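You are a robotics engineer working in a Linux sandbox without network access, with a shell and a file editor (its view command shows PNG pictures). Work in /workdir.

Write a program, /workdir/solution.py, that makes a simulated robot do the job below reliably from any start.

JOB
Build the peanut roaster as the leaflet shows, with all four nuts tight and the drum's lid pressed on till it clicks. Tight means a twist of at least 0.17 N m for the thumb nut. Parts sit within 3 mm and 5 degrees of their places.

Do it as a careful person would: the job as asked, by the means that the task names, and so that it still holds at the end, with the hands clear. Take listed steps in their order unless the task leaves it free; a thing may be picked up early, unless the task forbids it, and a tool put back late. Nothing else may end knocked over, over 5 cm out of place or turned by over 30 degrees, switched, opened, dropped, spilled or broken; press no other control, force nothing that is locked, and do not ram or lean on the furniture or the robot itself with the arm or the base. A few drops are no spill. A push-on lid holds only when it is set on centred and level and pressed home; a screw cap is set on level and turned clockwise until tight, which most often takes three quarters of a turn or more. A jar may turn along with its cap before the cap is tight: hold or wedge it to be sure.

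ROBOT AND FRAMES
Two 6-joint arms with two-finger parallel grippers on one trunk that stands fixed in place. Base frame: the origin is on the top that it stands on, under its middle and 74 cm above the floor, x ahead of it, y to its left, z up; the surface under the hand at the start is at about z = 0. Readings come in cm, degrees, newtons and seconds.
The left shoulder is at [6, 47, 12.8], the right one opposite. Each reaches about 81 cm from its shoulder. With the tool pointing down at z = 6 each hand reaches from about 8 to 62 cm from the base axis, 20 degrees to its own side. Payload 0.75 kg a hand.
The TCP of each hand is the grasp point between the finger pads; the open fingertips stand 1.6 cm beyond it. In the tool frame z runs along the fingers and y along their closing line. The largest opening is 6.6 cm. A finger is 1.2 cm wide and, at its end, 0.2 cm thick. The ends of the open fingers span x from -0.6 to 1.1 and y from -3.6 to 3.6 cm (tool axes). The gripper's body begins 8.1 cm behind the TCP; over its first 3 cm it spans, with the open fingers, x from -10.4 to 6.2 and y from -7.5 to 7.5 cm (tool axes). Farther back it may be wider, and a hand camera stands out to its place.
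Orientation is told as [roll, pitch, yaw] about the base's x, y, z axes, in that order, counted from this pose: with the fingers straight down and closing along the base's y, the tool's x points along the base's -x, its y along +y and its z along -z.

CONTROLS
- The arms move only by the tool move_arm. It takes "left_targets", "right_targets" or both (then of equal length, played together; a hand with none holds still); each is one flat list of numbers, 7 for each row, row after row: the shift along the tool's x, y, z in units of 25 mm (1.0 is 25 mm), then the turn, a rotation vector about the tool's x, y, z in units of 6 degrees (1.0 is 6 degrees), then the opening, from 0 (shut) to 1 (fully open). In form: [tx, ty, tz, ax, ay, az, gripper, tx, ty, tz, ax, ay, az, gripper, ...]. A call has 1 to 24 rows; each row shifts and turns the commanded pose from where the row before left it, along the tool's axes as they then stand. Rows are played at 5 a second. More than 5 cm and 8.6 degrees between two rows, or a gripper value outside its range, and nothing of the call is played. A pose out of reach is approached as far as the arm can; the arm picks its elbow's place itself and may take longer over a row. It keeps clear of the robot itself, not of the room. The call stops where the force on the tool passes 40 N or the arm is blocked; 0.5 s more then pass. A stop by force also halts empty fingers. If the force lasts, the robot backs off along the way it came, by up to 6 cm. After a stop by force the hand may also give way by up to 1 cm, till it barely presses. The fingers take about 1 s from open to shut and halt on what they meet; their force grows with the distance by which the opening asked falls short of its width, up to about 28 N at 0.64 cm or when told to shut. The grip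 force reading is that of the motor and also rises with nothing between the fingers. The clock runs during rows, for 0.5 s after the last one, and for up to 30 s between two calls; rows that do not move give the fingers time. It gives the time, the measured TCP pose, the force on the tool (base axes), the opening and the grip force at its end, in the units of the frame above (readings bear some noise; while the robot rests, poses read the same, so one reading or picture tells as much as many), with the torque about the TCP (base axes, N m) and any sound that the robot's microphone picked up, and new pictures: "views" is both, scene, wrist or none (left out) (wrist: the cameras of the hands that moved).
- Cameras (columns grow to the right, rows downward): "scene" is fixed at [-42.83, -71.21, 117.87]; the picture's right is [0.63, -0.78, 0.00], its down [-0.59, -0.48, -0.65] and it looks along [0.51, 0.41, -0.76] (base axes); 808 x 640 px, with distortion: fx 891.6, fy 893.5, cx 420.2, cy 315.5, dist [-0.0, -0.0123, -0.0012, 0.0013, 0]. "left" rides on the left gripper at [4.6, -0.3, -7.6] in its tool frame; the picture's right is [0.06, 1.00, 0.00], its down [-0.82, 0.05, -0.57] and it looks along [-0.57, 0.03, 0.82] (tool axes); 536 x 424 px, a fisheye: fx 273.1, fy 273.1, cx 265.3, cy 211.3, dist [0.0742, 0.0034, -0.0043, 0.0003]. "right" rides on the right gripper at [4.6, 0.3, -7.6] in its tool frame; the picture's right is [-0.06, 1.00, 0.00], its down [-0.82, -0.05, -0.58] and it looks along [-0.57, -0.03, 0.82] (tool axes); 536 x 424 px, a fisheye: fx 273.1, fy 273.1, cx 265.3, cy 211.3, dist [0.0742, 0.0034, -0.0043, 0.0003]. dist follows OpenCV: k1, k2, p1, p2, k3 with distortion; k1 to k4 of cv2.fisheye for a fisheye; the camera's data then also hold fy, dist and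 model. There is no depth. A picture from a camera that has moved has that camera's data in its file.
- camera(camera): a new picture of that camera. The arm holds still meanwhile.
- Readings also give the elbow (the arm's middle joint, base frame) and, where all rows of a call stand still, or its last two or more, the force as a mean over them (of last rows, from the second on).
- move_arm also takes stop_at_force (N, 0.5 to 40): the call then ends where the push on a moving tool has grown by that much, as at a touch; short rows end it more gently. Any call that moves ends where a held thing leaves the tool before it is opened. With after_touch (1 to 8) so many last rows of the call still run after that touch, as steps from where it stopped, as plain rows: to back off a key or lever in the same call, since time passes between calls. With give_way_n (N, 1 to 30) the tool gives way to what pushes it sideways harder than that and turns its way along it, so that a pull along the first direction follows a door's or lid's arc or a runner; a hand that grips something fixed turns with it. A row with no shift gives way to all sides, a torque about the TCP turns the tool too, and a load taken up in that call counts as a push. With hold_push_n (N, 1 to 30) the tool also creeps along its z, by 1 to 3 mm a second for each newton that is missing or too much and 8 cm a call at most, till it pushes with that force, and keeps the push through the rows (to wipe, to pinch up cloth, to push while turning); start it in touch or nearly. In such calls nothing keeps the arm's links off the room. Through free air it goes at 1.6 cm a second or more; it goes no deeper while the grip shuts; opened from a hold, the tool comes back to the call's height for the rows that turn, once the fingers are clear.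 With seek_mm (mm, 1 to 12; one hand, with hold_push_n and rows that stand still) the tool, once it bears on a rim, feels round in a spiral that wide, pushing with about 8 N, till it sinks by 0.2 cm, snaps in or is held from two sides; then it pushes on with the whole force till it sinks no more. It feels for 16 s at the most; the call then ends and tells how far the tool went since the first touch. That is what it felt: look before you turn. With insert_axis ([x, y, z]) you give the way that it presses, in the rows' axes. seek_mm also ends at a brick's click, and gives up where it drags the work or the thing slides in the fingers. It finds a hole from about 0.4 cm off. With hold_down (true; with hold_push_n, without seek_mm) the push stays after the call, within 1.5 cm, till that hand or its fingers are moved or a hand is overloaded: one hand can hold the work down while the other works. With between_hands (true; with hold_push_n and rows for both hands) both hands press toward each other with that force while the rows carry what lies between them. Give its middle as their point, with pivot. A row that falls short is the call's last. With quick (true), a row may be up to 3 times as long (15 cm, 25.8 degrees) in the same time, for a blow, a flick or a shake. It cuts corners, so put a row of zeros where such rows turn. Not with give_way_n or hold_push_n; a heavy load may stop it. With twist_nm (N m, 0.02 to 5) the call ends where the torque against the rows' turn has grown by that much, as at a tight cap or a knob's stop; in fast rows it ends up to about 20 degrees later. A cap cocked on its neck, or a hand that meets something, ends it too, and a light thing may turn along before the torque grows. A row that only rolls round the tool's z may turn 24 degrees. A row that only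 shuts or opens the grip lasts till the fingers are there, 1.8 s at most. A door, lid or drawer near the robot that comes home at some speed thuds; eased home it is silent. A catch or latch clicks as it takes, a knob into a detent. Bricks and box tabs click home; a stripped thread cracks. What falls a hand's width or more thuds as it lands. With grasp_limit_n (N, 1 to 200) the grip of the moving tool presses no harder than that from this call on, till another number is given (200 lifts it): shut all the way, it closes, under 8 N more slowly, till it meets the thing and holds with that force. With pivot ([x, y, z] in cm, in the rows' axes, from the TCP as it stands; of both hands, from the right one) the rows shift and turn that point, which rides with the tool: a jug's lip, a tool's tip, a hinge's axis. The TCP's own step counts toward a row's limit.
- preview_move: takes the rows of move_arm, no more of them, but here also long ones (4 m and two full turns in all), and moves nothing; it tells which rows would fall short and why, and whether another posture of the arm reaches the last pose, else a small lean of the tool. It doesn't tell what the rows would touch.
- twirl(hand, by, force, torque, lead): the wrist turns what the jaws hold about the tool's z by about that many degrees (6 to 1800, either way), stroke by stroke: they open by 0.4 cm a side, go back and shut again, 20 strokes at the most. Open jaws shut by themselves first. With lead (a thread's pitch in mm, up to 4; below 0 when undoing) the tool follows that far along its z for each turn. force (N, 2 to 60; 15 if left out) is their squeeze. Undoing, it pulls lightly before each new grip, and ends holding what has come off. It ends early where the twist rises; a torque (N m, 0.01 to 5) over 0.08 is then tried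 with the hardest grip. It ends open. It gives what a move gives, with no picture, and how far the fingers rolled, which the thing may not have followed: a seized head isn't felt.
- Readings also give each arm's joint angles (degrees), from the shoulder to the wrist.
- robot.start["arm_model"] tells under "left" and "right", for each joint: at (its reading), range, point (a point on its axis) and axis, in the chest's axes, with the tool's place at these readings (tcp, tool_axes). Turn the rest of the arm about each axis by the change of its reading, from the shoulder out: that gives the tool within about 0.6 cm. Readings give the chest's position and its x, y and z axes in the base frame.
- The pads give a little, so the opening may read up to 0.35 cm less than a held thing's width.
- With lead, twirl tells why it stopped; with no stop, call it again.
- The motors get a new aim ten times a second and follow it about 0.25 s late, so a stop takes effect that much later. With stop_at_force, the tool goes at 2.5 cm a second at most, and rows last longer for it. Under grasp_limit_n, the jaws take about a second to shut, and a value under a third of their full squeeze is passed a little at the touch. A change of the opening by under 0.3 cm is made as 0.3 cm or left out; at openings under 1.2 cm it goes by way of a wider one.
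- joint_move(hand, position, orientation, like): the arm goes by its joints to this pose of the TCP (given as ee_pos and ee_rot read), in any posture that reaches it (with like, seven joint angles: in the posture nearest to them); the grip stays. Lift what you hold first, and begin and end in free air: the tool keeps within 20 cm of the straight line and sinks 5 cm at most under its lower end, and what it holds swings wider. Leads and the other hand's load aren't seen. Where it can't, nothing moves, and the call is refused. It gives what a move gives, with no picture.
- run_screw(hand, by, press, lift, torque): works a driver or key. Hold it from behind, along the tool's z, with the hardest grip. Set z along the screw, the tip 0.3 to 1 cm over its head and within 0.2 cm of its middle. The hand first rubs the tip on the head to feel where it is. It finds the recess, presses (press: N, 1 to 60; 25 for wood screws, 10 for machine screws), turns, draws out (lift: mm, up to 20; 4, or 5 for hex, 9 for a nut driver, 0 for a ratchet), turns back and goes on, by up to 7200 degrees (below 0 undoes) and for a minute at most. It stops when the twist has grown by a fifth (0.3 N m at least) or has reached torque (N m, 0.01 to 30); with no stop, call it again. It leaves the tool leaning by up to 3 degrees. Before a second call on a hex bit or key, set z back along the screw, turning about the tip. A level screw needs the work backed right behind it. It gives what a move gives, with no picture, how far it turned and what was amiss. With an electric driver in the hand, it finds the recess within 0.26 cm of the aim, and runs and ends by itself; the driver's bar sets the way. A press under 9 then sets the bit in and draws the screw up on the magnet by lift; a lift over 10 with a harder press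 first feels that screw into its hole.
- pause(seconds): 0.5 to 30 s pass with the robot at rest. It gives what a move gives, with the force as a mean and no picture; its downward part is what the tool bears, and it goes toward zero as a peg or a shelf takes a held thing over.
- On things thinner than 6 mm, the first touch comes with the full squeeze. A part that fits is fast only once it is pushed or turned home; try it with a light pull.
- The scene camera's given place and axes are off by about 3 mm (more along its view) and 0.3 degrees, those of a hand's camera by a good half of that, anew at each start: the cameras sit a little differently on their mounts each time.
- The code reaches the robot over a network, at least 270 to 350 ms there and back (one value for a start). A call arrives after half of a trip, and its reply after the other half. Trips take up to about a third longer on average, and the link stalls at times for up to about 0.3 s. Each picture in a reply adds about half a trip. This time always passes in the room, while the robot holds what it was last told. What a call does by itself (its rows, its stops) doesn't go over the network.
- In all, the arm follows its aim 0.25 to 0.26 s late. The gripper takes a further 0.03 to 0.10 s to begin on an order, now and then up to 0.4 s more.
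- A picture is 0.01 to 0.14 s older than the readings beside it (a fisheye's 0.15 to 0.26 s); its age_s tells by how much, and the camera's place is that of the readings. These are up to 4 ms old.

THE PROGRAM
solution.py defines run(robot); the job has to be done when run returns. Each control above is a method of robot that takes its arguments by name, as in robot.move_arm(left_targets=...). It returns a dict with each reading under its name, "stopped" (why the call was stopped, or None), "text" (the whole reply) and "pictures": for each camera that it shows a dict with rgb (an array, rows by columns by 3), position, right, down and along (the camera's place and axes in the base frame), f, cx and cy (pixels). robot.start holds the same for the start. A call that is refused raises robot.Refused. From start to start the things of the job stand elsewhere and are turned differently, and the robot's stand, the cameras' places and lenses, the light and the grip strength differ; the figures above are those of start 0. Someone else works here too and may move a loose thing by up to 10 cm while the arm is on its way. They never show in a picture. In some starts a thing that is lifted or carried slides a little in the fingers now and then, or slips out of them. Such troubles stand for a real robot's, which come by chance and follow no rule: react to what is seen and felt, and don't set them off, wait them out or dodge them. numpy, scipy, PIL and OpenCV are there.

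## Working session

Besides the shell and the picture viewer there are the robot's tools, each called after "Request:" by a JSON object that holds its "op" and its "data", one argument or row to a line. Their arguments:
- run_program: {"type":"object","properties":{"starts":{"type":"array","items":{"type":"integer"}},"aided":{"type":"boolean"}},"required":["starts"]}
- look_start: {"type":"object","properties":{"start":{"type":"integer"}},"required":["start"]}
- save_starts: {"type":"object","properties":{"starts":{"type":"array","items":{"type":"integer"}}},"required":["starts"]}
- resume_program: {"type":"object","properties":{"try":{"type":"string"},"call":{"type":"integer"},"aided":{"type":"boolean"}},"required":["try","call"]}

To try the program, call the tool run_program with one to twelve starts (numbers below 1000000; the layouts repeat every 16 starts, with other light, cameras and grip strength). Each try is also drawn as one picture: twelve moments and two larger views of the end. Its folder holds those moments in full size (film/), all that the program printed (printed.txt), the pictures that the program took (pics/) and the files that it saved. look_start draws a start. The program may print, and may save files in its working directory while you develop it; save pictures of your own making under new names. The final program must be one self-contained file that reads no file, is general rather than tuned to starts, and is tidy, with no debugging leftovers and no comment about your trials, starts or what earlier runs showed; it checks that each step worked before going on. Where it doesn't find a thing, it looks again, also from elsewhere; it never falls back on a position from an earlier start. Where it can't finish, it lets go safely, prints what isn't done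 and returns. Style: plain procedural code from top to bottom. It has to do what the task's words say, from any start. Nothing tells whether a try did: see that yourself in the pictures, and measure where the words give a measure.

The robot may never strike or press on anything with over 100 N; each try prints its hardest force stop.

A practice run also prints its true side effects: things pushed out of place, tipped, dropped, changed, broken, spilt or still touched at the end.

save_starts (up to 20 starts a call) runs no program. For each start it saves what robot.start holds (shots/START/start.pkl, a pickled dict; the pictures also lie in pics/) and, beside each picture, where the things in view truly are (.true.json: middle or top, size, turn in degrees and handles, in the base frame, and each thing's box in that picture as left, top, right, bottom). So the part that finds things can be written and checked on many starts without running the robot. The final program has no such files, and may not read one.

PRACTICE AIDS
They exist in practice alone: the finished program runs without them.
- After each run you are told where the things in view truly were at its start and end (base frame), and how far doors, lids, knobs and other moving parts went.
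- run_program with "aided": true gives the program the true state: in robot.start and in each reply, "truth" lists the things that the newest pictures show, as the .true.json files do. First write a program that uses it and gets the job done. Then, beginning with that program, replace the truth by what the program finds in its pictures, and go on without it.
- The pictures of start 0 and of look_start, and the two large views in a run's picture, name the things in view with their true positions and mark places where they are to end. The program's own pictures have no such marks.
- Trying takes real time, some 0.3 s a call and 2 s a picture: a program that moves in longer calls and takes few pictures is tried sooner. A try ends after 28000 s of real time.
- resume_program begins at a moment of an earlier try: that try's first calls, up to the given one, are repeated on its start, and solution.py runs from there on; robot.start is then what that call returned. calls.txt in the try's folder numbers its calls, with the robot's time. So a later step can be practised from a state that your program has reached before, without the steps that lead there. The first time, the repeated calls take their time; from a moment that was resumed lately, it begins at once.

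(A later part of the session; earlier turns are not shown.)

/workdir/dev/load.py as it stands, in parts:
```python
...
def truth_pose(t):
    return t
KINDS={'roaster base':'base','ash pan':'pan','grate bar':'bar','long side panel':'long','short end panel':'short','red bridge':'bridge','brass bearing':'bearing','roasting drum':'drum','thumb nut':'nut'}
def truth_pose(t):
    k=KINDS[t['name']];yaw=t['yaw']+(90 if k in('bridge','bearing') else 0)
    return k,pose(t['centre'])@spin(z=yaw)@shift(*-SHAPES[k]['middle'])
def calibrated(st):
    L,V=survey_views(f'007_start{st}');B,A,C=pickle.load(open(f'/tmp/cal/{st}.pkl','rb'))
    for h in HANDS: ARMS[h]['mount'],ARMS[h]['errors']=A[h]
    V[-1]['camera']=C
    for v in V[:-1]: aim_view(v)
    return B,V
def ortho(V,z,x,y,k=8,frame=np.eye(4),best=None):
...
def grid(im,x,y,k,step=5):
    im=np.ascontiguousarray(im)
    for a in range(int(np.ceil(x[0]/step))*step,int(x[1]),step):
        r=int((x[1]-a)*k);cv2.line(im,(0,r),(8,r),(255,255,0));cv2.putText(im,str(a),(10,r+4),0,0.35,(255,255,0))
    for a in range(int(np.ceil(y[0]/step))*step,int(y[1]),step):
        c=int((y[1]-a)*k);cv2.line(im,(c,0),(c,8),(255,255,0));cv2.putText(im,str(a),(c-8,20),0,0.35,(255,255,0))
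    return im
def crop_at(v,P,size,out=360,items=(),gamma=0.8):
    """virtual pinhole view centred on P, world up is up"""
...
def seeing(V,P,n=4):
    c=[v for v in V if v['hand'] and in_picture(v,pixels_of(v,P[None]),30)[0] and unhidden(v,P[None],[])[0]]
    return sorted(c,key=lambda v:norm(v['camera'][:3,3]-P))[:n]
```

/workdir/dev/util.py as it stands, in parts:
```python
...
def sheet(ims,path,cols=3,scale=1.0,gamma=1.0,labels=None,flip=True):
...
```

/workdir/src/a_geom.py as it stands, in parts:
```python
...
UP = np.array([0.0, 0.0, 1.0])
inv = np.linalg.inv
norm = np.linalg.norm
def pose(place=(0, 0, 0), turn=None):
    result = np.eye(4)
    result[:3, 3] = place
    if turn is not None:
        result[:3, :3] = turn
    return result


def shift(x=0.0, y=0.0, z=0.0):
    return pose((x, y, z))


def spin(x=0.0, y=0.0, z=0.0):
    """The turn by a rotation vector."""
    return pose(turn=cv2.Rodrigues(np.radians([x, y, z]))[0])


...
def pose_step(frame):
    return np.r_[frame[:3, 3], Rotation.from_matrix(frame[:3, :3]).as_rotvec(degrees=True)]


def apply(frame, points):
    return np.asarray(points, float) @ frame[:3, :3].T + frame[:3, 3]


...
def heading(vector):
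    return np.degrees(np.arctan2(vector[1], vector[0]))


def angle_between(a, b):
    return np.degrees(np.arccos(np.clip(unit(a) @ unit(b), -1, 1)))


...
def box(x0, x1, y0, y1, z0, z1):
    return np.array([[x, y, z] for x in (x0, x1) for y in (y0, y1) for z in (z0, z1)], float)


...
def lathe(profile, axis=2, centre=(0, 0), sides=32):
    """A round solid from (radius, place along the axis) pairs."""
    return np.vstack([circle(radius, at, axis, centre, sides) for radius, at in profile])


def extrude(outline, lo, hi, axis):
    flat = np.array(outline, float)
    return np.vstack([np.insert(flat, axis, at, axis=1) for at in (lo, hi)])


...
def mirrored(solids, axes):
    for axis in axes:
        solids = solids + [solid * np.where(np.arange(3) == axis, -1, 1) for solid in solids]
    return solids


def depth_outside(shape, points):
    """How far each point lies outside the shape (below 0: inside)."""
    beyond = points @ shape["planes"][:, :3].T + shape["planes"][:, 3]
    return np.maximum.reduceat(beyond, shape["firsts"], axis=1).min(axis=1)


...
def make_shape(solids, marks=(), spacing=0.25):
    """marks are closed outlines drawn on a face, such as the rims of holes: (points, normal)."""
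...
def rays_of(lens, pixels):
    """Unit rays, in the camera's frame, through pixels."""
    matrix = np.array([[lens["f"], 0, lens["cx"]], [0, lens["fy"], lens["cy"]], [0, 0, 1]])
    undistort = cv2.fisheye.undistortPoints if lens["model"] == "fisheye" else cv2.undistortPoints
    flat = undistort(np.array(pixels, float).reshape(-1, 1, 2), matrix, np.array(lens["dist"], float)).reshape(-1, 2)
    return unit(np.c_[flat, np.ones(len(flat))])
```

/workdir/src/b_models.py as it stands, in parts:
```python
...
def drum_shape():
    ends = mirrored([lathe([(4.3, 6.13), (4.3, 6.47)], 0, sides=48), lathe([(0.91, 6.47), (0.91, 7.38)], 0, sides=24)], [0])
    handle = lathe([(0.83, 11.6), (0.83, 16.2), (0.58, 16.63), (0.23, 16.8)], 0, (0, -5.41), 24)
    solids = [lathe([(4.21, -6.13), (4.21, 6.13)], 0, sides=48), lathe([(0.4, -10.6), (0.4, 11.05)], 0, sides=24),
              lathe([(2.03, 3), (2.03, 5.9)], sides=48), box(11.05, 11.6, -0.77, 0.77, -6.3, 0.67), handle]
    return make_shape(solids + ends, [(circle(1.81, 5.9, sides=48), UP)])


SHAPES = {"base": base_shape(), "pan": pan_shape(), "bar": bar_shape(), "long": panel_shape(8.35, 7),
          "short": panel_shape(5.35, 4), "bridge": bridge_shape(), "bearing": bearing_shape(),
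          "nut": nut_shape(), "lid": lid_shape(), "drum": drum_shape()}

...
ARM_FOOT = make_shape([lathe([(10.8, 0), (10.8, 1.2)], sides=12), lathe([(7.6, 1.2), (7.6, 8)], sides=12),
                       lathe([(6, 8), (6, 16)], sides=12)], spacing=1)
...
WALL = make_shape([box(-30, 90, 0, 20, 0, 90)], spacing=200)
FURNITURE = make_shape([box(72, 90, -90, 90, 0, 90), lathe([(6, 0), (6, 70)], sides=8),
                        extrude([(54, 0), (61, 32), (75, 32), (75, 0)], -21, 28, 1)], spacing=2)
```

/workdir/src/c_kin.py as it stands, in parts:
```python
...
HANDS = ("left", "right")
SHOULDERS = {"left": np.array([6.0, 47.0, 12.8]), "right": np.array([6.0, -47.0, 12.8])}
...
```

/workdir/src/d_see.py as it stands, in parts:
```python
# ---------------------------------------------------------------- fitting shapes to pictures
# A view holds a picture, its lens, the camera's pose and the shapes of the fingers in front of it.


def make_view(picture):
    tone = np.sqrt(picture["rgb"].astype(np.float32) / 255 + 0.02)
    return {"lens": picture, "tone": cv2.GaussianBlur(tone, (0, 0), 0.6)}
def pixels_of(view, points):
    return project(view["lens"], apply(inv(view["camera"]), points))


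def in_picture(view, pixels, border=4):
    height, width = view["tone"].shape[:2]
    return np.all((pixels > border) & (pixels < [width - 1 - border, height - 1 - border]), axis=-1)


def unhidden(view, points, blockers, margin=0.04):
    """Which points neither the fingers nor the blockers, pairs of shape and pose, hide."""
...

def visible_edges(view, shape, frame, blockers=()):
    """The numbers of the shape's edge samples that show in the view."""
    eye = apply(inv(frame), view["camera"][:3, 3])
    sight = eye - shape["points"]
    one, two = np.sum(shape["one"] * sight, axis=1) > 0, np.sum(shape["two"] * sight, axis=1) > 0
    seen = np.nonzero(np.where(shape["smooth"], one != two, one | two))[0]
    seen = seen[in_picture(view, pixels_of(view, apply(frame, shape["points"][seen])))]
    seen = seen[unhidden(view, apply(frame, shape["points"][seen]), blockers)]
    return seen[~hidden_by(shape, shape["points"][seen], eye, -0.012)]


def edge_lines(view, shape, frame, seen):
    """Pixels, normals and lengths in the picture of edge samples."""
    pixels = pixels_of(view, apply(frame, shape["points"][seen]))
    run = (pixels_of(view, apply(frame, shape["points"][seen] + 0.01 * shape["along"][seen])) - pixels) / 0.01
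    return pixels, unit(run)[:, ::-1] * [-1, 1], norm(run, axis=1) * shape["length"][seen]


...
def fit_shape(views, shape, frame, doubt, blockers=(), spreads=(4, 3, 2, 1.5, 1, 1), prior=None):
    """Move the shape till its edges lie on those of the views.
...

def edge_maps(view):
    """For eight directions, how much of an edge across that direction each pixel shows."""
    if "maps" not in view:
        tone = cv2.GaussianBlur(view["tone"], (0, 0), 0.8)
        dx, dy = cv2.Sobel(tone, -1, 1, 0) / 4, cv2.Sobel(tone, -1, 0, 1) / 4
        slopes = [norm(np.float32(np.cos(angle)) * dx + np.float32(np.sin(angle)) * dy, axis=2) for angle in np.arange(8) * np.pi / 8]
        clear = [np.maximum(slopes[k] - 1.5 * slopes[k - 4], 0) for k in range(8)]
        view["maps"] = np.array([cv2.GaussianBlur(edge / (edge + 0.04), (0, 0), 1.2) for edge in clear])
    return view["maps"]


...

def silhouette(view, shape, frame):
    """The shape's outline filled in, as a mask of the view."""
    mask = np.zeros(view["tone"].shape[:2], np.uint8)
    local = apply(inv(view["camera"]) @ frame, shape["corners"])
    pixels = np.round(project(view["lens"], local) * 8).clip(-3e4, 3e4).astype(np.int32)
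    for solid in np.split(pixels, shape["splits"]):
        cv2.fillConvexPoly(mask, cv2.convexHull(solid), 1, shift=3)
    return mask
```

View /workdir/viz/o.png

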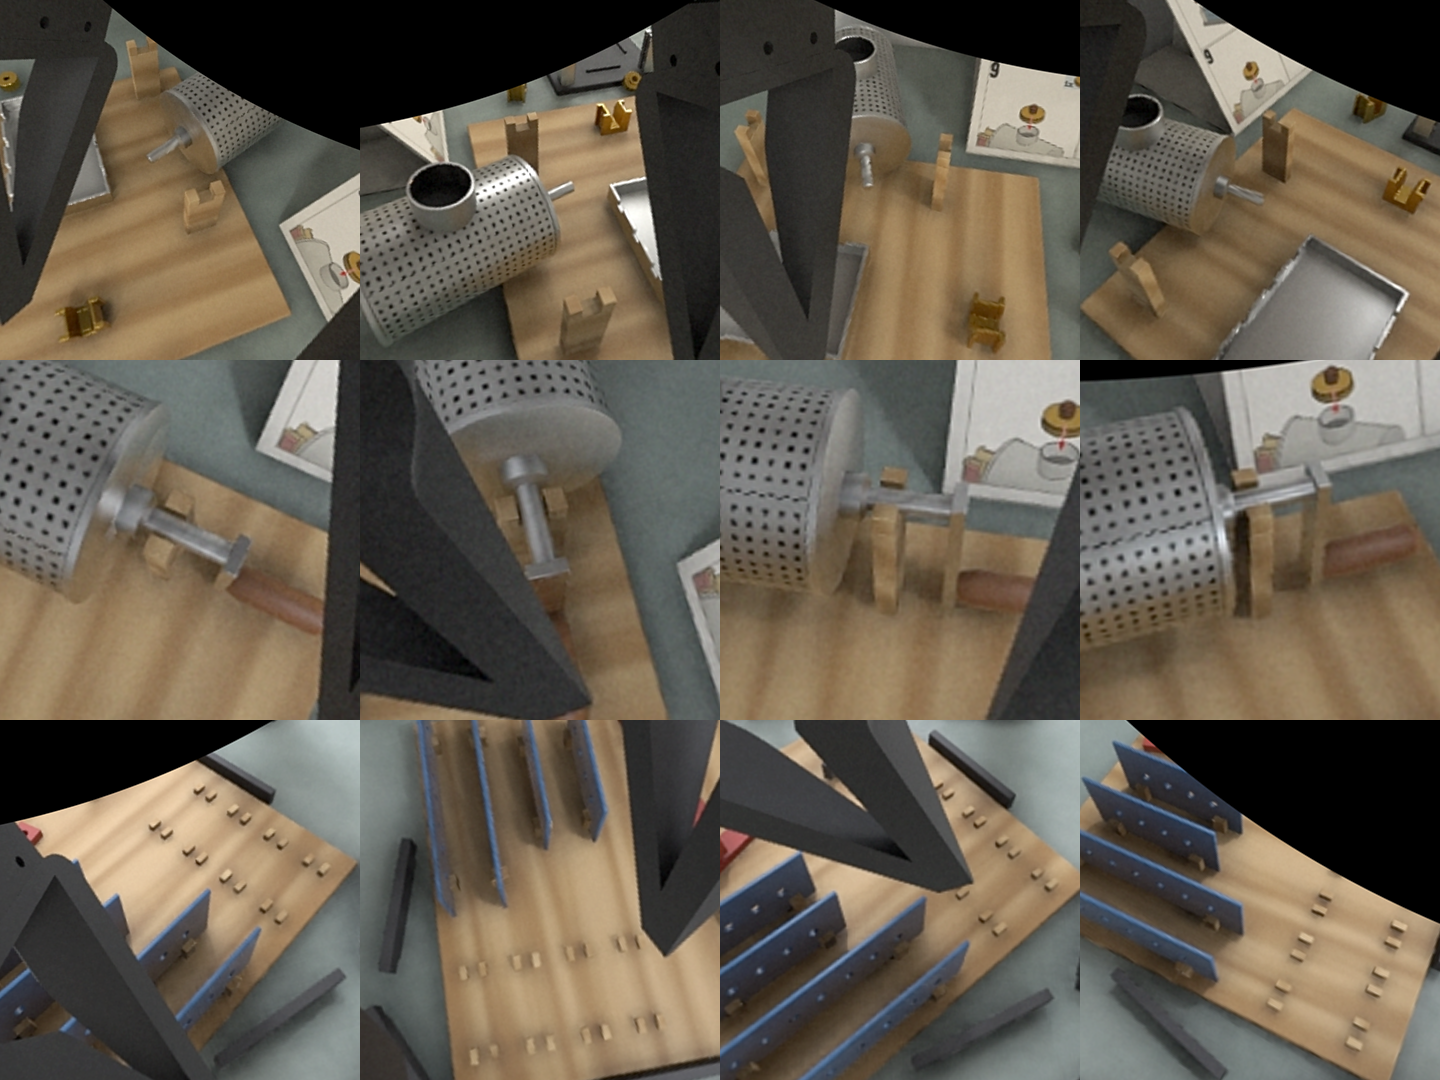

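```bash
cd /workdir && cat > /tmp/a.py <<'EOF'
exec(open('/workdir/dev/load.py').read())
B,V=calibrated(0);H=V[:-1]
def best(shape,T,d,views=H): 
    f=max((fit_shape(views,shape,T@shift(*o),d,spreads=(3,2,1.5,1,1,1)) for o in [(0,0,0),(.3,0,0),(-.3,0,0),(0,.3,0),(0,-.3,0)]),key=lambda f:f['score']);return f
for name,c,sizes in (('L',(35.3,26.7),[(15,15),(14.9,14.9),(15.1,15.1),(15,15.1)]),('R',(35.4,-34.75),[(15,13.5),(15,13.4),(15,13.3),(15,13.6)])):
    for a,b in sizes:
        f=fit_shape(H,make_shape([box(-a,a,-b,b,0,1)]),shift(*c),[1,1,.3,.3,.3,2]);print(name,a,b,f['score'].round(3),pose_step(f['pose']))
for gap in (.45,.5):
  for h in (.5,.8,1.1):
    s=make_shape(mirrored([box(-.5,.5,gap,gap+.5,1,1+h)],[1]),spacing=.1)
    out=[best(s,shift(x,y),[.5,.5,.05,.1,.1,.1]) for x,y in ((23.3,-23.4),(28.9,-23.4),(28.9,-34.8))]
    print('blk',gap,h,[(f['score'].round(2),f['pose'][:3,3].round(2)) for f in out])
EOF
python3 /tmp/a.py; cat > /tmp/b.py <<'EOF'
exec(open('/workdir/dev/load.py').read())
B,V=calibrated(6);H=V[:-1]
x=(10,70);y=(-60,55)
cv2.imwrite('viz/o.png',np.vstack([grid(ortho(V,z,(30,60),(10,50),14),(30,60),(10,50),14) for z in (1,8.5)])[:,:,::-1])
EOF
python3 /tmp/b.py
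```

```text
L 15 15 0.501 [35.27 26.8  -0.06  0.19 -0.15 -0.01]
L 14.9 14.9 0.483 [35.27 26.72  0.06  0.44 -0.04  0.03]
L 15.1 15.1 0.435 [35.36 26.91 -0.09  0.03 -0.08  0.13]
L 15 15.1 0.466 [35.27 26.92 -0.06  0.19 -0.12  0.01]
R 15 13.5 0.55 [ 35.36 -34.73  -0.02   0.2   -0.15   0.21]
R 15 13.4 0.568 [ 35.37 -34.76  -0.03  -0.39   0.06  -0.01]
R 15 13.3 0.519 [ 35.36 -34.73   0.    -0.84   0.17  -0.17]
R 15 13.6 0.482 [ 35.37 -34.88  -0.04   0.07  -0.04   0.14]
blk 0.45 0.5 [(np.float64(0.61), array([ 23.22, -23.55,   0.04])), (np.float64(0.56), array([ 28.85, -23.53,   0.05])), (np.float64(0.56), array([ 28.86, -34.92,   0.04]))]
blk 0.45 0.8 [(np.float64(0.55), array([ 23.26, -23.52,  -0.03])), (np.float64(0.52), array([ 28.87, -23.53,  -0.02])), (np.float64(0.54), array([ 28.89, -34.92,  -0.  ]))]
blk 0.45 1.1 [(np.float64(0.46), array([ 23.25, -23.5 ,   0.02])), (np.float64(0.45), array([ 28.86, -23.47,   0.02])), (np.float64(0.42), array([ 28.9 , -34.9 ,   0.01]))]
blk 0.5 0.5 [(np.float64(0.58), array([ 23.22, -23.57,   0.03])), (np.float64(0.53), array([ 28.85, -23.56,   0.04])), (np.float64(0.54), array([ 28.89, -34.92,   0.01]))]
blk 0.5 0.8 [(np.float64(0.52), array([ 23.26, -23.49,  -0.02])), (np.float64(0.49), array([ 28.87, -23.56,  -0.01])), (np.float64(0.51), array([ 28.9 , -34.93,   0.01]))]
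blk 0.5 1.1 [(np.float64(0.44), array([ 23.25, -23.51,   0.02])), (np.float64(0.43), array([ 28.85, -23.48,   0.02])), (np.float64(0.42), array([ 28.91, -34.94,   0.  ]))]
```

View /workdir/viz/o.png

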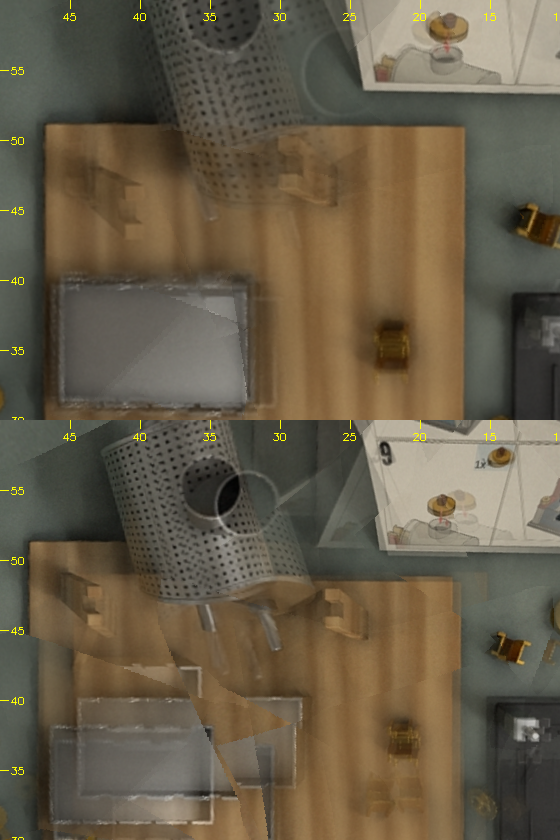

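```bash
cd /workdir && python3 - <<'EOF'
s=open('src/b_models.py').read()
s=s.replace('''SHAPES = {"base"''','''def cradle_board_shape():
    pegs = [lathe([(0.28, 1), (0.28, 1.9)], centre=(-11.1, 12.15 - 5.62 * i), sides=8) for i in range(4)]
    forks = [box(x0, x1, y - 0.5, y + 0.5, 1, top) for y in (-5.5, 11.45)
             for x0, x1, top in ((9.0, 9.9, 8.6), (9.9, 11.1, 7.4), (11.1, 12.0, 8.6))]
    return make_shape([box(-15, 15, -15, 15, 0, 1)] + pegs + forks, spacing=0.4)


def rack_board_shape():
    jaws = [(x, 11.2 - 3.8 * i, 0.45, 1.6) for x in (-12.1, -6.5) for i in range(4)]
    jaws += [(middle + end * half, 12.1 - 3.8 * i, 0.2, 2.2)
             for i, (middle, half) in enumerate([(6, 6.1), (6, 6.1), (7, 3.4), (7, 3.4)]) for end in (-1, 1)]
    blocks = [box(x - 0.5, x + 0.5, y + side * gap, y + side * (gap + 0.5), 1, top) for x, y, gap, top in jaws for side in (-1, 1)]
    return make_shape([box(-15, 15, -13.45, 13.45, 0, 1)] + blocks, spacing=0.4)


SHAPES = {"base"''')
s=s.replace('''"drum": drum_shape()}''','''"drum": drum_shape(),
          "cradle": cradle_board_shape(), "rack": rack_board_shape(),
          "leaflet": make_shape([extrude([(0, 0), (9.2, 28.3), (18, 0)], -21, 21, 1)], spacing=1)}''')
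open('src/b_models.py','w').write(s)
EOF
cat > /tmp/a.py <<'EOF'
exec(open('/workdir/dev/load.py').read())
B,V=calibrated(0);H=V[:-1]
it=[(SHAPES['rack'],shift(35.37,-34.75),(0,255,0)),(SHAPES['cradle'],shift(35.27,26.8),(0,255,0)),(SHAPES['leaflet'],shift(53.05,-1.2)@spin(z=.5),(255,0,255))]
ims=[]
P=np.array([42,-28,2.]);ims+=[crop_at(v,P,22,420,it) for v in seeing(V,P,3)]
P=np.array([33,30,2.]);ims+=[crop_at(v,P,36,420,it) for v in seeing(V,P,2)]
P=np.array([58,0,14.]);ims+=[crop_at(V[-1],P,60,420,it)]
sheet(ims,'viz/o.png',cols=3,flip=False)
EOF
python3 /tmp/a.py
```

```text
(no output)
```

View /workdir/viz/o.png

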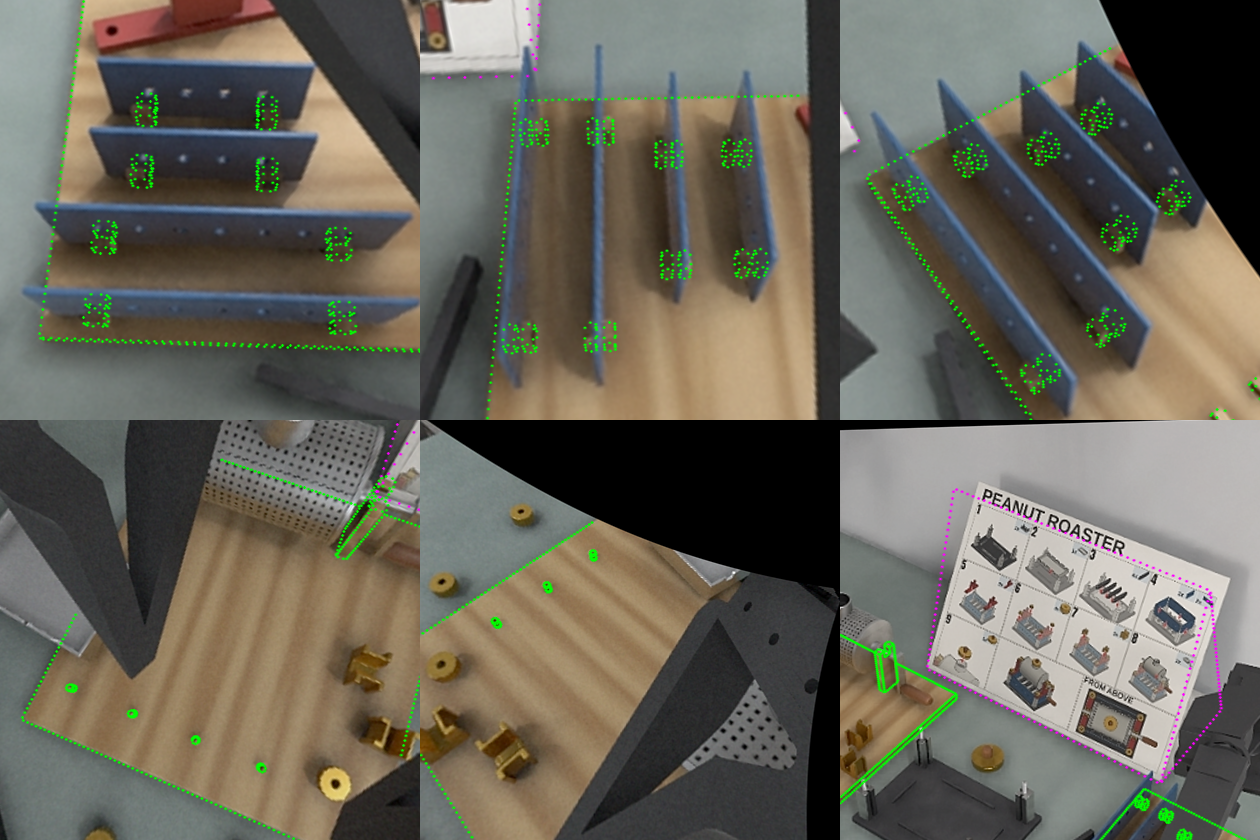

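```bash
cd /workdir && cat > /tmp/a.py <<'EOF'
exec(open('/workdir/dev/load.py').read())
S=make_shape([box(0,.2,-21,21,0,29.7)],spacing=1)
import collections
stats=collections.defaultdict(list)
for st in range(12):
    B,V=calibrated(st);H=V[:-1]
    vs=[v for v in H if v['n'] in(12,18,22,28)]+[V[-1]]
    f=max((fit_shape(vs,S,shift(B[0,3]+22.2,B[1,3]+dy)@spin(y=p),[3,3,.1,.1,6,3],spreads=(10,8,6,4,3,2,1,1)) for p in(24,30) for dy in(0,1.5)),key=lambda f:f['score'])
    line=f'{st} leaf {f["score"]:.2f} {pose_step(f["pose"])} base {B[:2,3]} {heading(B[:3,0]):.1f}'
    tr=[truth_pose(t) for t in V[-1]['truth'] if t['tilt']<=1];off=B[:3,3]-[p for k,p in tr if k=='base'][0][:3,3]
    for h in HANDS:
        vs=[v for v in H if v['hand']==h];px=[]
        X,Y=np.meshgrid(np.arange(10,70,2.),np.arange(-58,55,2.));P=np.c_[X.ravel(),Y.ravel(),0*X.ravel()]
        for v in vs:
            v['log']=np.log(cv2.GaussianBlur(v['lens']['rgb'].astype(np.float32),(0,0),.8)+8)
            p=pixels_of(v,P);ok=in_picture(v,p,20)&unhidden(v,P,[]);p=p[ok].astype(int);px.append(v['log'][p[:,1],p[:,0]])
        px=np.vstack(px);ft=lambda c:np.stack([c[...,0]-c[...,1],c[...,2]-c[...,1],c[...,1]],-1)
        F=ft(px);m=np.median(F[(F[:,0]<0.03)&(F[:,2]>4.4)],0);line+=f' {h} {m}'
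        stats['table'].append(F[(np.abs(F[:,:2]-m[:2]).max(1)<0.06)]-m);stats['wood'].append(F[(F[:,0]-m[0]>0.2)&(F[:,2]-m[2]>-.5)]-m)
        for k,T in tr:
            T=shift(off[0],off[1])@T
            for v in seeing(vs,apply(T,SHAPES[k]['middle']),2):
                mk=silhouette(v,SHAPES[k],T)
                for s,fr in v['fingers']: mk&=1-cv2.dilate(silhouette(v,s,fr),np.ones((7,7),np.uint8))
                mk=cv2.erode(mk,np.ones((5,5),np.uint8))>0
                if mk.sum()>10: c=ft(v['log'][mk])-m;stats[k].append(c[np.random.randint(len(c),size=200)])
    print(line)
for k,v in stats.items():
    v=np.vstack(v);print(k,*[np.percentile(v[:,i],[5,25,50,75,95]) for i in range(3)])
pickle.dump({k:np.vstack(v) for k,v in stats.items()},open('/tmp/stats.pkl','wb'))
EOF
python3 /tmp/a.py
```

```text
0 leaf 0.71 [53.2  -1.18  0.16  0.11 28.41  0.69] base [30.81 -2.22] -89.9 left [-0.09 -0.02  4.74] right [-0.08 -0.02  4.93]
1 leaf 0.57 [53.43  2.78  0.2  -0.03 28.83 -0.65] base [30.43  2.81] -89.0 left [-0.08 -0.08  4.68] right [-0.08 -0.09  4.97]
2 leaf 0.58 [53.13  5.08  0.11 -0.37 29.07 -2.76] base [30.47  2.82] -89.3 left [-0.08 -0.02  4.82] right [-0.06 -0.05  4.8 ]
3 leaf 0.69 [53.01 -2.37  0.26 -0.22 28.59 -0.53] base [30.09 -2.39] -89.4 left [-0.08 -0.04  4.8 ] right [-0.04 -0.07  5.01]
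4 leaf 0.60 [53.75  0.68  0.42 -0.01 29.52 -0.99] base [32.31  0.31] -86.9 left [-0.09 -0.    4.99] right [-0.08 -0.03  5.09]
5 leaf 0.45 [54.42  4.81  0.09  0.26 29.01  1.14] base [31.65  4.59] -87.8 left [-0.04 -0.06  4.86] right [-0.07 -0.04  5.04]
6 leaf 0.71 [53.51  3.12  0.2  -0.21 28.68 -1.22] base [31.52  2.89] -90.2 left [-0.06 -0.1   4.77] right [-0.02 -0.13  4.93]
7 leaf 0.38 [56.78  2.9   0.2  -0.06 19.57 -0.23] base [35.33  0.97] -93.1 left [-0.03 -0.08  4.86] right [-0.06 -0.07  5.06]
8 leaf 0.71 [53.07  3.03  0.43  0.11 29.64  0.32] base [31.7   2.99] -89.8 left [-0.04 -0.12  5.02] right [-0.09 -0.08  5.13]
9 leaf 0.61 [52.98  3.13  0.39  0.03 29.38  0.25] base [30.37  0.47] -94.6 left [-0.01 -0.11  5.14] right [-0.05 -0.07  5.06]
10 leaf 0.70 [52.94  2.77  0.87 -0.02 30.88 -0.29] base [31.71  2.91] -90.3 left [-0.03 -0.08  4.96] right [-0.03 -0.07  5.06]
11 leaf 0.76 [53.4  -2.15  0.71  0.   30.85  0.76] base [32.7  -0.99] -92.3 left [-0.05 -0.09  4.83] right [-0.03 -0.1   4.78]
table [-0.02 -0.01 -0.    0.01  0.03] [-0.02 -0.01 -0.    0.01  0.02] [-0.62 -0.18 -0.02  0.09  0.23]
wood [0.24 0.26 0.28 0.31 0.34] [-0.39 -0.33 -0.3  -0.28 -0.21] [-0.42 -0.2  -0.06  0.05  0.18]
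base [0.05 0.07 0.08 0.08 0.1 ] [0.01 0.05 0.06 0.07 0.08] [-1.22 -0.99 -0.79 -0.59 -0.38]
bar [0.04 0.07 0.08 0.1  0.23] [-0.1   0.02  0.05  0.06  0.07] [-1.62 -1.28 -0.88 -0.68 -0.41]
long [-0.36 -0.26 -0.09  0.06  0.2 ] [-0.02  0.14  0.25  0.32  0.35] [-1.4  -1.1  -0.89 -0.72 -0.42]
short [-0.3  -0.19 -0.02  0.12  0.22] [-0.04  0.11  0.23  0.32  0.37] [-1.52 -1.27 -1.08 -0.85 -0.44]
bearing [0.25 0.34 0.42 0.51 0.67] [-1.38 -1.14 -0.95 -0.78 -0.57] [-1.36 -0.99 -0.76 -0.55 -0.19]
drum [0.06 0.08 0.09 0.13 0.31] [-0.31 -0.05  0.    0.02  0.04] [-1.28 -0.44 -0.26 -0.12  0.07]
nut [0.25 0.3  0.32 0.34 0.46] [-1.05 -0.84 -0.79 -0.74 -0.59] [-0.97 -0.53 -0.34 -0.2   0.16]
bridge [0.47 0.7  0.82 0.92 1.02] [-0.23 -0.11 -0.05 -0.01  0.04] [-1.5  -1.17 -0.89 -0.65 -0.35]
pan [0.07 0.07 0.08 0.09 0.11] [0.   0.02 0.03 0.04 0.05] [-0.51 -0.14  0.01  0.13  0.43]
```

```bash
cd /workdir && python3 - <<'EOF'
s=open('src/d_see.py').read()
a=s.index('def edge_maps')
s=s[:a]+'''def silhouette(view, shape, frame):
    """The shape's outline filled in, as a mask of the view."""
    mask = np.zeros(view["tone"].shape[:2], np.uint8)
    pixels = np.round(pixels_of(view, apply(frame, shape["corners"])) * 8).clip(-3e4, 3e4).astype(np.int32)
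    for solid in np.split(pixels, shape["splits"]):
        cv2.fillConvexPoly(mask, cv2.convexHull(solid), 1, shift=3)
    return mask


def grown(mask, pixels):
    return cv2.dilate(mask, np.ones((2 * pixels + 1, 2 * pixels + 1), np.uint8))


def edge_maps(view):
    """For eight directions, how much of an edge across that direction each pixel shows, with a blank border."""
    if "maps" not in view:
        tone = cv2.GaussianBlur(view["tone"], (0, 0), 0.8)
        dx, dy = cv2.Sobel(tone, -1, 1, 0) / 4, cv2.Sobel(tone, -1, 0, 1) / 4
        slopes = [norm(np.float32(np.cos(angle)) * dx + np.float32(np.sin(angle)) * dy, axis=2) for angle in np.arange(8) * np.pi / 8]
        clear = [np.maximum(slopes[k] - 1.5 * slopes[k - 4], 0) for k in range(8)]
        maps = np.array([cv2.GaussianBlur(255 * edge / (edge + 0.04), (0, 0), 1.2) for edge in clear], np.uint8)
        view["maps"] = np.pad(maps, ((0, 0), (BORDER, BORDER), (BORDER, BORDER)))
    return view["maps"]


def slide_shape(view, shape, frame, reach, colour=None):
    """Slide the shape across the picture by up to reach pixels to where it fits best; gives the merit and the pose.

    colour is a map of the picture, from -1 where it has not the shape's colour to 1 where it has.
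    """
    seen = visible_edges(view, shape, frame, most=250)
    if len(seen) < 5:
        return 0.0, frame
    pixels, normals, lengths = edge_lines(view, shape, frame, seen)
    ways = np.round(np.arctan2(normals[:, 1], normals[:, 0]) / np.pi * 8).astype(int) % 8
    x, y = np.round(pixels).astype(int).T + BORDER - reach
    windows = np.lib.stride_tricks.sliding_window_view(edge_maps(view), (2 * reach + 1, 2 * reach + 1), axis=(1, 2))
    merit = np.einsum("i,ijk", (lengths / lengths.sum() / 255).astype(np.float32), windows[ways, y, x])
    if colour is not None:
        inside = silhouette(view, shape, frame)
        left, top, width, height = cv2.boundingRect(grown(inside, 4))
        inside = inside[top:top + height, left:left + width]
        ring = grown(inside, 4) - grown(inside, 1)
        stencil = (inside / max(inside.sum(), 1) - 0.5 * ring / max(ring.sum(), 1)).astype(np.float32)
        around = cv2.copyMakeBorder(colour, reach, reach, reach, reach, cv2.BORDER_CONSTANT)
        merit += 0.15 * cv2.matchTemplate(around[top:top + height + 2 * reach, left:left + width + 2 * reach], stencil, cv2.TM_CCORR)
    down, right = np.unravel_index(merit.argmax(), merit.shape)
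    start, end = rays_of(view["lens"], pixels.mean(axis=0) + [[0, 0], [right - reach, down - reach]])
    swing = view["camera"] @ spin(*np.degrees(np.cross(start, end))) @ inv(view["camera"])
    return merit.max(), swing @ frame
'''
s=s.replace('''def visible_edges(view, shape, frame, blockers=()):
    """The numbers of the shape's edge samples that show in the view."""''','''def visible_edges(view, shape, frame, blockers=(), most=3000):
    """The numbers of the shape's edge samples that show in the view, thinned to about so many at most."""''')
s=s.replace('''    seen = seen[in_picture(view, pixels_of(view, apply(frame, shape["points"][seen])))]
''','''    seen = seen[in_picture(view, pixels_of(view, apply(frame, shape["points"][seen])))]
    seen = seen[::max(1, len(seen) // most)]
''')
s=s.replace('''in front of it.

''','''in front of it.

BORDER = 100

''',1)
open('src/d_see.py','w').write(s)
s=open('src/b_models.py').read()
s=s.replace('''make_shape([extrude([(0, 0), (9.2, 28.3), (18, 0)], -21, 21, 1)], spacing=1)''','''make_shape([extrude([(0, 0.1), (14.2, 26.2), (14.4, 26.1), (0.2, 0)], -21, 21, 1)], spacing=1)''')
s=s.replace('''FURNITURE = make_shape([box(72, 90, -90, 90, 0, 90), lathe([(6, 0), (6, 70)], sides=8),
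                        extrude([(54, 0), (61, 32), (75, 32), (75, 0)], -21, 28, 1)], spacing=2)''','''BACK_WALL = make_shape([box(73, 90, -90, 90, 0, 90)], spacing=200)
POLE = make_shape([lathe([(6, 0), (6, 70)], sides=8)], spacing=2)''')
open('src/b_models.py','w').write(s)
EOF
cat > src/g_find.py <<'EOF'


# ---------------------------------------------------------------- finding things by colour and outline

COLOURS = {"base": "dark", "bar": "dark", "pan": "steel", "drum": "steel", "long": "blue", "short": "blue", "bridge": "red",
           "bearing": "brass", "nut": "brass", "lid": "brass", "cradle": "wood", "rack": "wood", "leaflet": "paper"}
# Limits of the logarithms of red over green, blue over green and green, counted from those of the table.
HUES = {"dark": (0.035, 0.2, -0.12, 0.14, -9, -0.4), "steel": (0.04, 0.17, -0.12, 0.1, -0.65, 9),
        "blue": (-9, 0.03, 0.12, 9, -9, 9), "red": (0.5, 9, -0.3, 9, -9, 9), "brass": (0.1, 9, -9, -0.54, -9, 9),
        "wood": (0.17, 0.45, -0.52, -0.14, -9, 9), "paper": (0.04, 0.2, -0.15, 0.1, 0.05, 9)}
SIDES = [spin(x=90), spin(y=90), spin(x=180)]
RESTS = {"bar": [np.eye(4), spin(x=90), spin(x=-90), spin(x=180)], "pan": [np.eye(4), spin(x=180)],
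         "long": [np.eye(4), spin(x=90), spin(x=-90)], "short": [np.eye(4), spin(x=90), spin(x=-90)],
         "bridge": [np.eye(4), spin(x=86), spin(x=-86)], "lid": [np.eye(4), spin(x=135)],
         "bearing": [np.eye(4), spin(x=180)] + [spin(x=turn) for turn in (-90, 90)] + [spin(y=turn) for turn in (-90, 90)],
         "nut": [spin(x=turn) for turn in range(-135, 181, 45)],
         "drum": [spin(z=turn) @ spin(x=roll) for turn in (0, 180) for roll in (0, -30, 30, -60, 60)]}
COUNTS = {"drum": 1, "pan": 1, "long": 2, "short": 2, "bridge": 2, "lid": 1, "bearing": 2, "nut": 4, "bar": 4}
FLOOR = np.stack(np.meshgrid(np.arange(0, 72, 0.5), np.arange(-68, 64, 0.5), 0.0, indexing="ij"), axis=-1)[:, :, 0]


def hue_of(view):
    levels = np.log(cv2.GaussianBlur(view["lens"]["rgb"].astype(np.float32), (0, 0), 0.8) + 8)
    return cv2.transform(levels, np.float32([[1, -1, 0], [0, -1, 1], [0, 1, 0]]))


def learn_table_colour(views):
    """Note how one camera shows the table, which fills most of its views."""
    points, samples = FLOOR[20::4, 20:-20:4].reshape(-1, 3), []
    for view in views:
        pixels = pixels_of(view, points)
        x, y = pixels[in_picture(view, pixels, 20) & unhidden(view, points, ())].astype(int).T
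        samples.append(hue_of(view)[y, x])
    samples = np.vstack(samples)
    greenish = samples[samples[:, 0] < np.percentile(samples[:, 0], 45)]
    alike = np.abs(samples - np.median(greenish, axis=0))[:, :2].max(axis=1) < 0.04
    TABLE_HUES[views[0]["hand"]] = np.median(samples[alike], axis=0)


def colour_map(view, colour):
    """From 0 to 1, how well each pixel has this colour."""
    if "colours" not in view:
        hue, view["colours"] = hue_of(view) - TABLE_HUES[view["hand"]], {}
        for name, limits in HUES.items():
            margin = np.minimum(hue - np.float32(limits[::2]), np.float32(limits[1::2]) - hue) / np.float32([0.04, 0.05, 0.25])
            view["colours"][name] = (255 * np.clip(0.5 + margin.min(axis=2), 0, 1)).astype(np.uint8)
    return view["colours"][colour] / np.float32(255)


def evidence(view, colour, known):
    """1 where the view shows this colour, -1 where it shows another, 0 where it shows the robot or a known thing."""
    covered = view.setdefault("covered", {})
    if "robot" not in covered:
        robot = view["fingers"] + [(ARM_FOOT, shift(*SHOULDERS[hand][:2])) for hand in HANDS]
        covered["robot"] = np.any([grown(silhouette(view, *item), 3) for item in robot], axis=0)
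    blind = covered["robot"].copy()
    for thing in known:
        key = thing["pose"].tobytes()
        if COLOURS[thing["kind"]] != "wood":
            if key not in covered:
                outline = grown(silhouette(view, SHAPES[thing["kind"]], thing["pose"]), 2) > 0
                covered[key] = outline & ((colour_map(view, COLOURS[thing["kind"]]) > 0.2) | (thing["kind"] in ("leaflet", "drum")))
            blind |= covered[key]
    return (2 * colour_map(view, colour) - 1) * ~blind


def spots(views, maps, heights, size, count):
    """The places where most views agree on the colour over a patch of this size, the best first."""
    layers = []
    for height in heights:
        sums, weights = 0, 0.7
        for view, colour in zip(views, maps):
            pixels = pixels_of(view, FLOOR + [0, 0, height]).astype(np.float32)
            votes = cv2.remap(colour, pixels, None, cv2.INTER_LINEAR) * in_picture(view, pixels, 12)
            sums, weights = sums + votes, weights + np.abs(votes)
        layers.append(cv2.GaussianBlur(np.maximum(sums / weights, 0), (0, 0), size))
    best, level, found = np.max(layers, axis=0), np.argmax(layers, axis=0), []
    while len(found) < count and best.max() > 0.04:
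        at = np.unravel_index(best.argmax(), best.shape)
        found.append(FLOOR[at] + [0, 0, heights[level[at]]])
        best[norm(FLOOR - FLOOR[at], axis=2) < 1 + size] = 0
    return found


def best_views(views, place, radius, count):
    """The numbers of the views that show most of a ball round the place."""
    points = place + radius * 0.7 * box(-1, 1, -1, 1, 0, 0.3)
    worth = [np.mean(in_picture(view, pixels_of(view, points), 10) & unhidden(view, points, ())) ** 2
             * view["lens"]["f"] * (view["camera"][2, 3] - place[2]) / np.sum((view["camera"][:3, 3] - place) ** 2) for view in views]
    return [i for i in np.argsort(worth)[::-1][:count] if worth[i] > 0.5]


def colour_fit(views, maps, shape, frame):
    """How far the colour fills the shape's outline and stops there."""
    sums = np.zeros((2, 2))
    for view, colour in zip(views, maps):
        inside = silhouette(view, shape, frame)
        for row, mask in zip(sums, (inside, grown(inside, 4) - grown(inside, 1))):
            votes = colour[mask > 0]
            row += votes.sum(), np.abs(votes).sum() + 0.15 * len(votes) + 1
    return sums[0, 0] / sums[0, 1] - 0.5 * sums[1, 0] / sums[1, 1]


def resting(kind, turn, place, ground):
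    """The pose of a thing turned so, with its middle over the place and its lowest point at this height."""
    shape = SHAPES[kind]
    middle = apply(turn, np.zeros(3) if kind == "drum" else shape["middle"])
    return shift(place[0] - middle[0], place[1] - middle[1], ground - apply(turn, shape["corners"])[:, 2].min()) @ turn


def search_near(kind, place, views, maps, known, turns, grounds, keep=4):
    """The likeliest pose of a thing of this kind near the place."""
    shape = SHAPES[kind]
    chosen = best_views(views, place, min(shape["radius"], 8), 5)
    if not chosen:
        return {"merit": -1.0}
    views, maps, guesses = [views[i] for i in chosen], [maps[i] for i in chosen], []
    for turn in turns:
        frame = resting(kind, turn, place, np.mean(grounds))
        slid = []
        for view, colour in zip(views[:2], maps):
            reach = (1 + 0.4 * shape["radius"]) * view["lens"]["f"] / norm(view["camera"][:3, 3] - place)
            slid.append(slide_shape(view, shape, frame, int(min(reach, BORDER)), colour))
        guesses.append((sum(merit for merit, _ in slid), frame, slid[0][1]))
    eye, blockers, fits = views[0]["camera"][:3, 3], [(SHAPES[thing["kind"]], thing["pose"]) for thing in known], []
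    doubt = [1, 1, 1] + [1.5 if kind in ("cradle", "rack", "leaflet", "base") else 12] * 2 + [12]
    for _, frame, slid in sorted(guesses, key=lambda guess: -guess[0])[:keep]:
        middle, ray = apply(frame, shape["middle"]), apply(slid, shape["middle"]) - eye
        for ground in grounds:
            height = middle[2] + ground - np.mean(grounds)
            start = shift(*(eye + ray * (height - eye[2]) / ray[2] - middle)) @ frame
            fit = fit_shape(views, shape, start, doubt, blockers, spreads=(5, 3, 3, 2, 1.5, 1))
            sunk = max(0.0, -0.3 - apply(fit["pose"], shape["corners"])[:, 2].min())
            fits.append(dict(fit, kind=kind, merit=fit["score"] + 0.3 * colour_fit(views, maps, shape, fit["pose"]) - 0.2 * sunk))
    return max(fits, key=lambda fit: fit["merit"])


def turns_of(kind):
    """The ways in which a part may lie."""
    step = 30 if kind in ("nut", "lid") else 15 if kind == "bearing" else 10
    round_about = kind in ("nut", "lid")
    return [spin(z=yaw) @ rest for rest in RESTS[kind] for yaw in range(0, 360 if kind == "lid" else 180, step)
            if yaw == 0 or not round_about or abs(rest[2, 2]) < 0.99]


def find_parts(kind, count, views, known, hints=()):
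    """Up to so many parts of a kind that are none of the known things."""
    shape, found, tried = SHAPES[kind], [], {}
    heights = {"drum": (5, 8), "long": (0.5, 2.5, 4.5), "short": (0.5, 2.5, 4.5)}.get(kind, (0.8, 1.8))
    grounds = (-2, 1.4) if kind == "drum" else (0, 1)
    while len(found) < count:
        maps = [evidence(view, COLOURS[kind], known + found) for view in views]
        best = {"merit": FOUND}
        for place in list(hints) + spots(views, maps, heights, 0.6 * shape["radius"] ** 0.8, count - len(found) + 6):
            key = tuple(place)
            if key not in tried:
                tried[key] = search_near(kind, place, views, maps, known + found, turns_of(kind), grounds)
                if DEBUG>1: print('   try',kind,place,round(tried[key]['merit'],2),round(tried[key].get('score',0),2))
            fit = tried[key]
            if fit["merit"] > best["merit"] and is_apart(fit, known + found):
                best = fit
            if best["merit"] > SURE:
                break
        if "pose" not in best:
            break
        found.append(best)
    return found


def is_apart(thing, others):
    """Whether the thing does not lie deep in one of the others."""
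    shape = SHAPES[thing["kind"]]
    for other in others:
        points = apply(inv(other["pose"]) @ thing["pose"], shape["skin"])
        if np.mean(depth_outside(SHAPES[other["kind"]], points) < (0.15 if COLOURS[other["kind"]] == COLOURS[thing["kind"]] else -0.1)) > 0.4:
            return False
    return True


def find_fixtures(views, known):
    """The leaflet and the two boards."""
    yaws = [spin(z=yaw) for yaw in range(-20, 21, 4)]
    maps = [evidence(view, "paper", known) for view in views]
    leaflet = search_near("leaflet", np.array([60.0, 1, 12]), views, maps, known, yaws, [0], keep=2)
    maps = [evidence(view, "wood", known + [leaflet]) for view in views]
    places = sorted(spots(views, maps, [1], 16, 2), key=lambda place: place[1])
    return [leaflet] + [search_near(kind, place, views, maps, known, yaws, [0], keep=2) for kind, place in zip(("rack", "cradle"), places)]


TABLE_HUES = {}
FOUND, SURE = 0.55, 0.8
EOF
cat > /tmp/det.py <<'EOF'
exec(open('/workdir/dev/load.py').read())
exec(open('/workdir/src/g_find.py').read())
DEBUG=int(os.environ.get('D',1))
for st in map(int,sys.argv[1:]):
    B,V=calibrated(st);t0=time.time();tr=[(KINDS[t['name']],t) for t in V[-1]['truth']];off=B[:3,3]*[1,1,0]-np.array([t for k,t in tr if k=='base'][0]['centre'])*[1,1,0]
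    for h in HANDS+(None,): learn_table_colour([v for v in V if v['hand']==h])
    known=[{'kind':'base','pose':B,'merit':1}];known+=find_fixtures(V,known)
    print(st,*['%s %.2f %s'%(k['kind'],k['merit'],pose_step(k['pose']).round(1)) for k in known[1:]],'%.0fs'%(time.time()-t0))
    line=''
    for kind,n in COUNTS.items():
        t0=time.time();F=find_parts(kind,n,V,known);known+=F;line+=f' |{kind} {time.time()-t0:.0f}s'
        for f in F:
            c=apply(f['pose'],SHAPES[kind]['middle'])-off;T=[t for k,t in tr if k==kind];d=min([norm(c-t['centre']) for t in T]+[99])
            line+=' %.2f'%f['merit']+('' if d<0.35 or kind in('nut','lid') else '(!%.1f)'%d)+('' if f['pose'][2,2]>.99 else '<%d'%angle_between(f['pose'][:3,2],UP))
        if len(F)<n: line+=' MISSING'
    print(line,flush=True)
    pickle.dump([{k:t[k] for k in('kind','pose','merit')} for t in known],open(f'/tmp/cal/w{st}.pkl','wb'))
EOF
D=2 python3 /tmp/det.py 0
```

```text
0 leaflet 0.69 [53.9 -0.9  0.1  0.1  1.4  1.1] rack 0.64 [ 35.4 -34.7  -0.    0.1   0.1   0.1] cradle 0.75 [35.3 26.8 -0.1 -0.  -0.   0.1] 4s
   try drum [61.  63.5  5. ] 0.24 0.09
   try drum [25.5 63.5  5. ] 0.3 0.14
   try drum [67.5 63.5  5. ] 0.27 0.09
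   try drum [32.  63.5  5. ] 0.34 0.18
   try drum [19.  63.5  5. ] 0.28 0.1
   try drum [38.5 63.5  5. ] 0.25 0.1
   try drum [12.5 63.5  5. ] 0.28 0.11
   try pan [25.  63.5  1.8] 0.41 0.3
   try pan [29.5 63.5  1.8] 0.42 0.31
   try pan [56.5 63.5  1.8] 0.46 0.29
   try pan [61.  63.5  1.8] 0.32 0.17
   try pan [34.  63.5  0.8] 0.44 0.31
   try pan [12.  63.5  0.8] 0.36 0.19
   try pan [65.5 63.5  1.8] 0.25 0.13
   try long [ 45.5 -23.    4.5] 0.78 0.56
   try long [ 12.  -68.    2.5] 0.37 0.37
   try long [ 41.  -23.    2.5] 0.71 0.53
   try long [ 47.5 -27.    4.5] 0.72 0.6
   try long [ 42.  -34.    4.5] 0.5 0.38
   try long [  6.  -66.5   0.5] 0.4 0.4
   try long [ 36.5 -23.    4.5] 0.78 0.56
   try long [ 43.  -27.    4.5] 0.8 0.54
   try long [ 46.5 -27.    4.5] 0.71 0.6
   try long [ 16.5 -68.    4.5] 0.29 0.3
   try long [  1.5 -66.5   0.5] 0.39 0.34
   try long [ 42.5 -29.5   4.5] 0.77 0.6
   try short [ 12.  -68.    2.5] 0.43 0.43
   try short [ 42.  -34.5   4.5] 0.66 0.48
   try short [  5.  -66.    0.5] 0.44 0.36
   try short [ 16.  -68.    4.5] 0.36 0.39
   try short [ 45.5 -34.    4.5] 0.71 0.52
   try short [ 41.  -31.    4.5] 0.67 0.55
   try short [  8.  -68.    4.5] 0.45 0.41
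   try short [ 38.5 -34.5   4.5] 0.58 0.47
   try short [  1.5 -66.    0.5] 0.52 0.45
   try short [ 1.5 -2.5  4.5] 0.25 0.32
   try short [ 41.  -30.5   4.5] 0.68 0.56
   try bridge [ 28.  -55.5   0.8] 0.94 0.65
   try bridge [ 40.  -41.5   0.8] 0.96 0.61
   try lid [30.  14.   1.8] 0.37 0.28
   try lid [34.5 17.   1.8] 0.36 0.31
   try lid [25.  16.5  1.8] 0.21 0.19
   try lid [17.  21.   0.8] 0.18 0.19
   try lid [14.5 31.5  0.8] 0.22 0.2
   try lid [18.   8.5  0.8] 0.17 0.2
   try lid [42.  -1.   0.8] 0.83 0.61
   try bearing [30.  14.   1.8] 0.88 0.59
   try bearing [34.5 17.   1.8] 0.86 0.56
   try nut [25.  16.5  1.8] 0.9 0.59
   try nut [17.  21.   0.8] 0.87 0.65
   try nut [14.5 31.5  0.8] 0.87 0.65
   try nut [18.   8.5  0.8] 0.82 0.66
   try bar [70.  17.   0.8] 0.0 0.0
   try bar [59.5 18.   0.8] 0.55 0.51
   try bar [66.5 17.5  1.8] 0.29 0.21
   try bar [2.5 1.  0.8] 0.27 0.26
   try bar [63.  17.5  1.8] 0.13 0.17
   try bar [ 37.5 -20.    0.8] 0.87 0.54
   try bar [71.5 20.   1.8] 0.0 0.0
   try bar [56.5 19.5  0.8] 0.49 0.52
   try bar [0.  3.5 0.8] 0.28 0.26
   try bar [ 21.  -20.    0.8] 0.96 0.68
   try bar [67.  18.5  1.8] 0.33 0.29
   try bar [ 20.  -32.5   1.8] 0.81 0.64
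 |drum 24s MISSING |pan 8s MISSING |long 13s 0.80 0.77 |short 9s 0.71 0.68 |bridge 3s 0.94 0.96 |lid 5s 0.83 |bearing 3s 0.88 0.86 |nut 3s 0.90 0.87 0.87 0.82 |bar 9s 0.87 0.96 0.55(!44.7)<14 0.81
```

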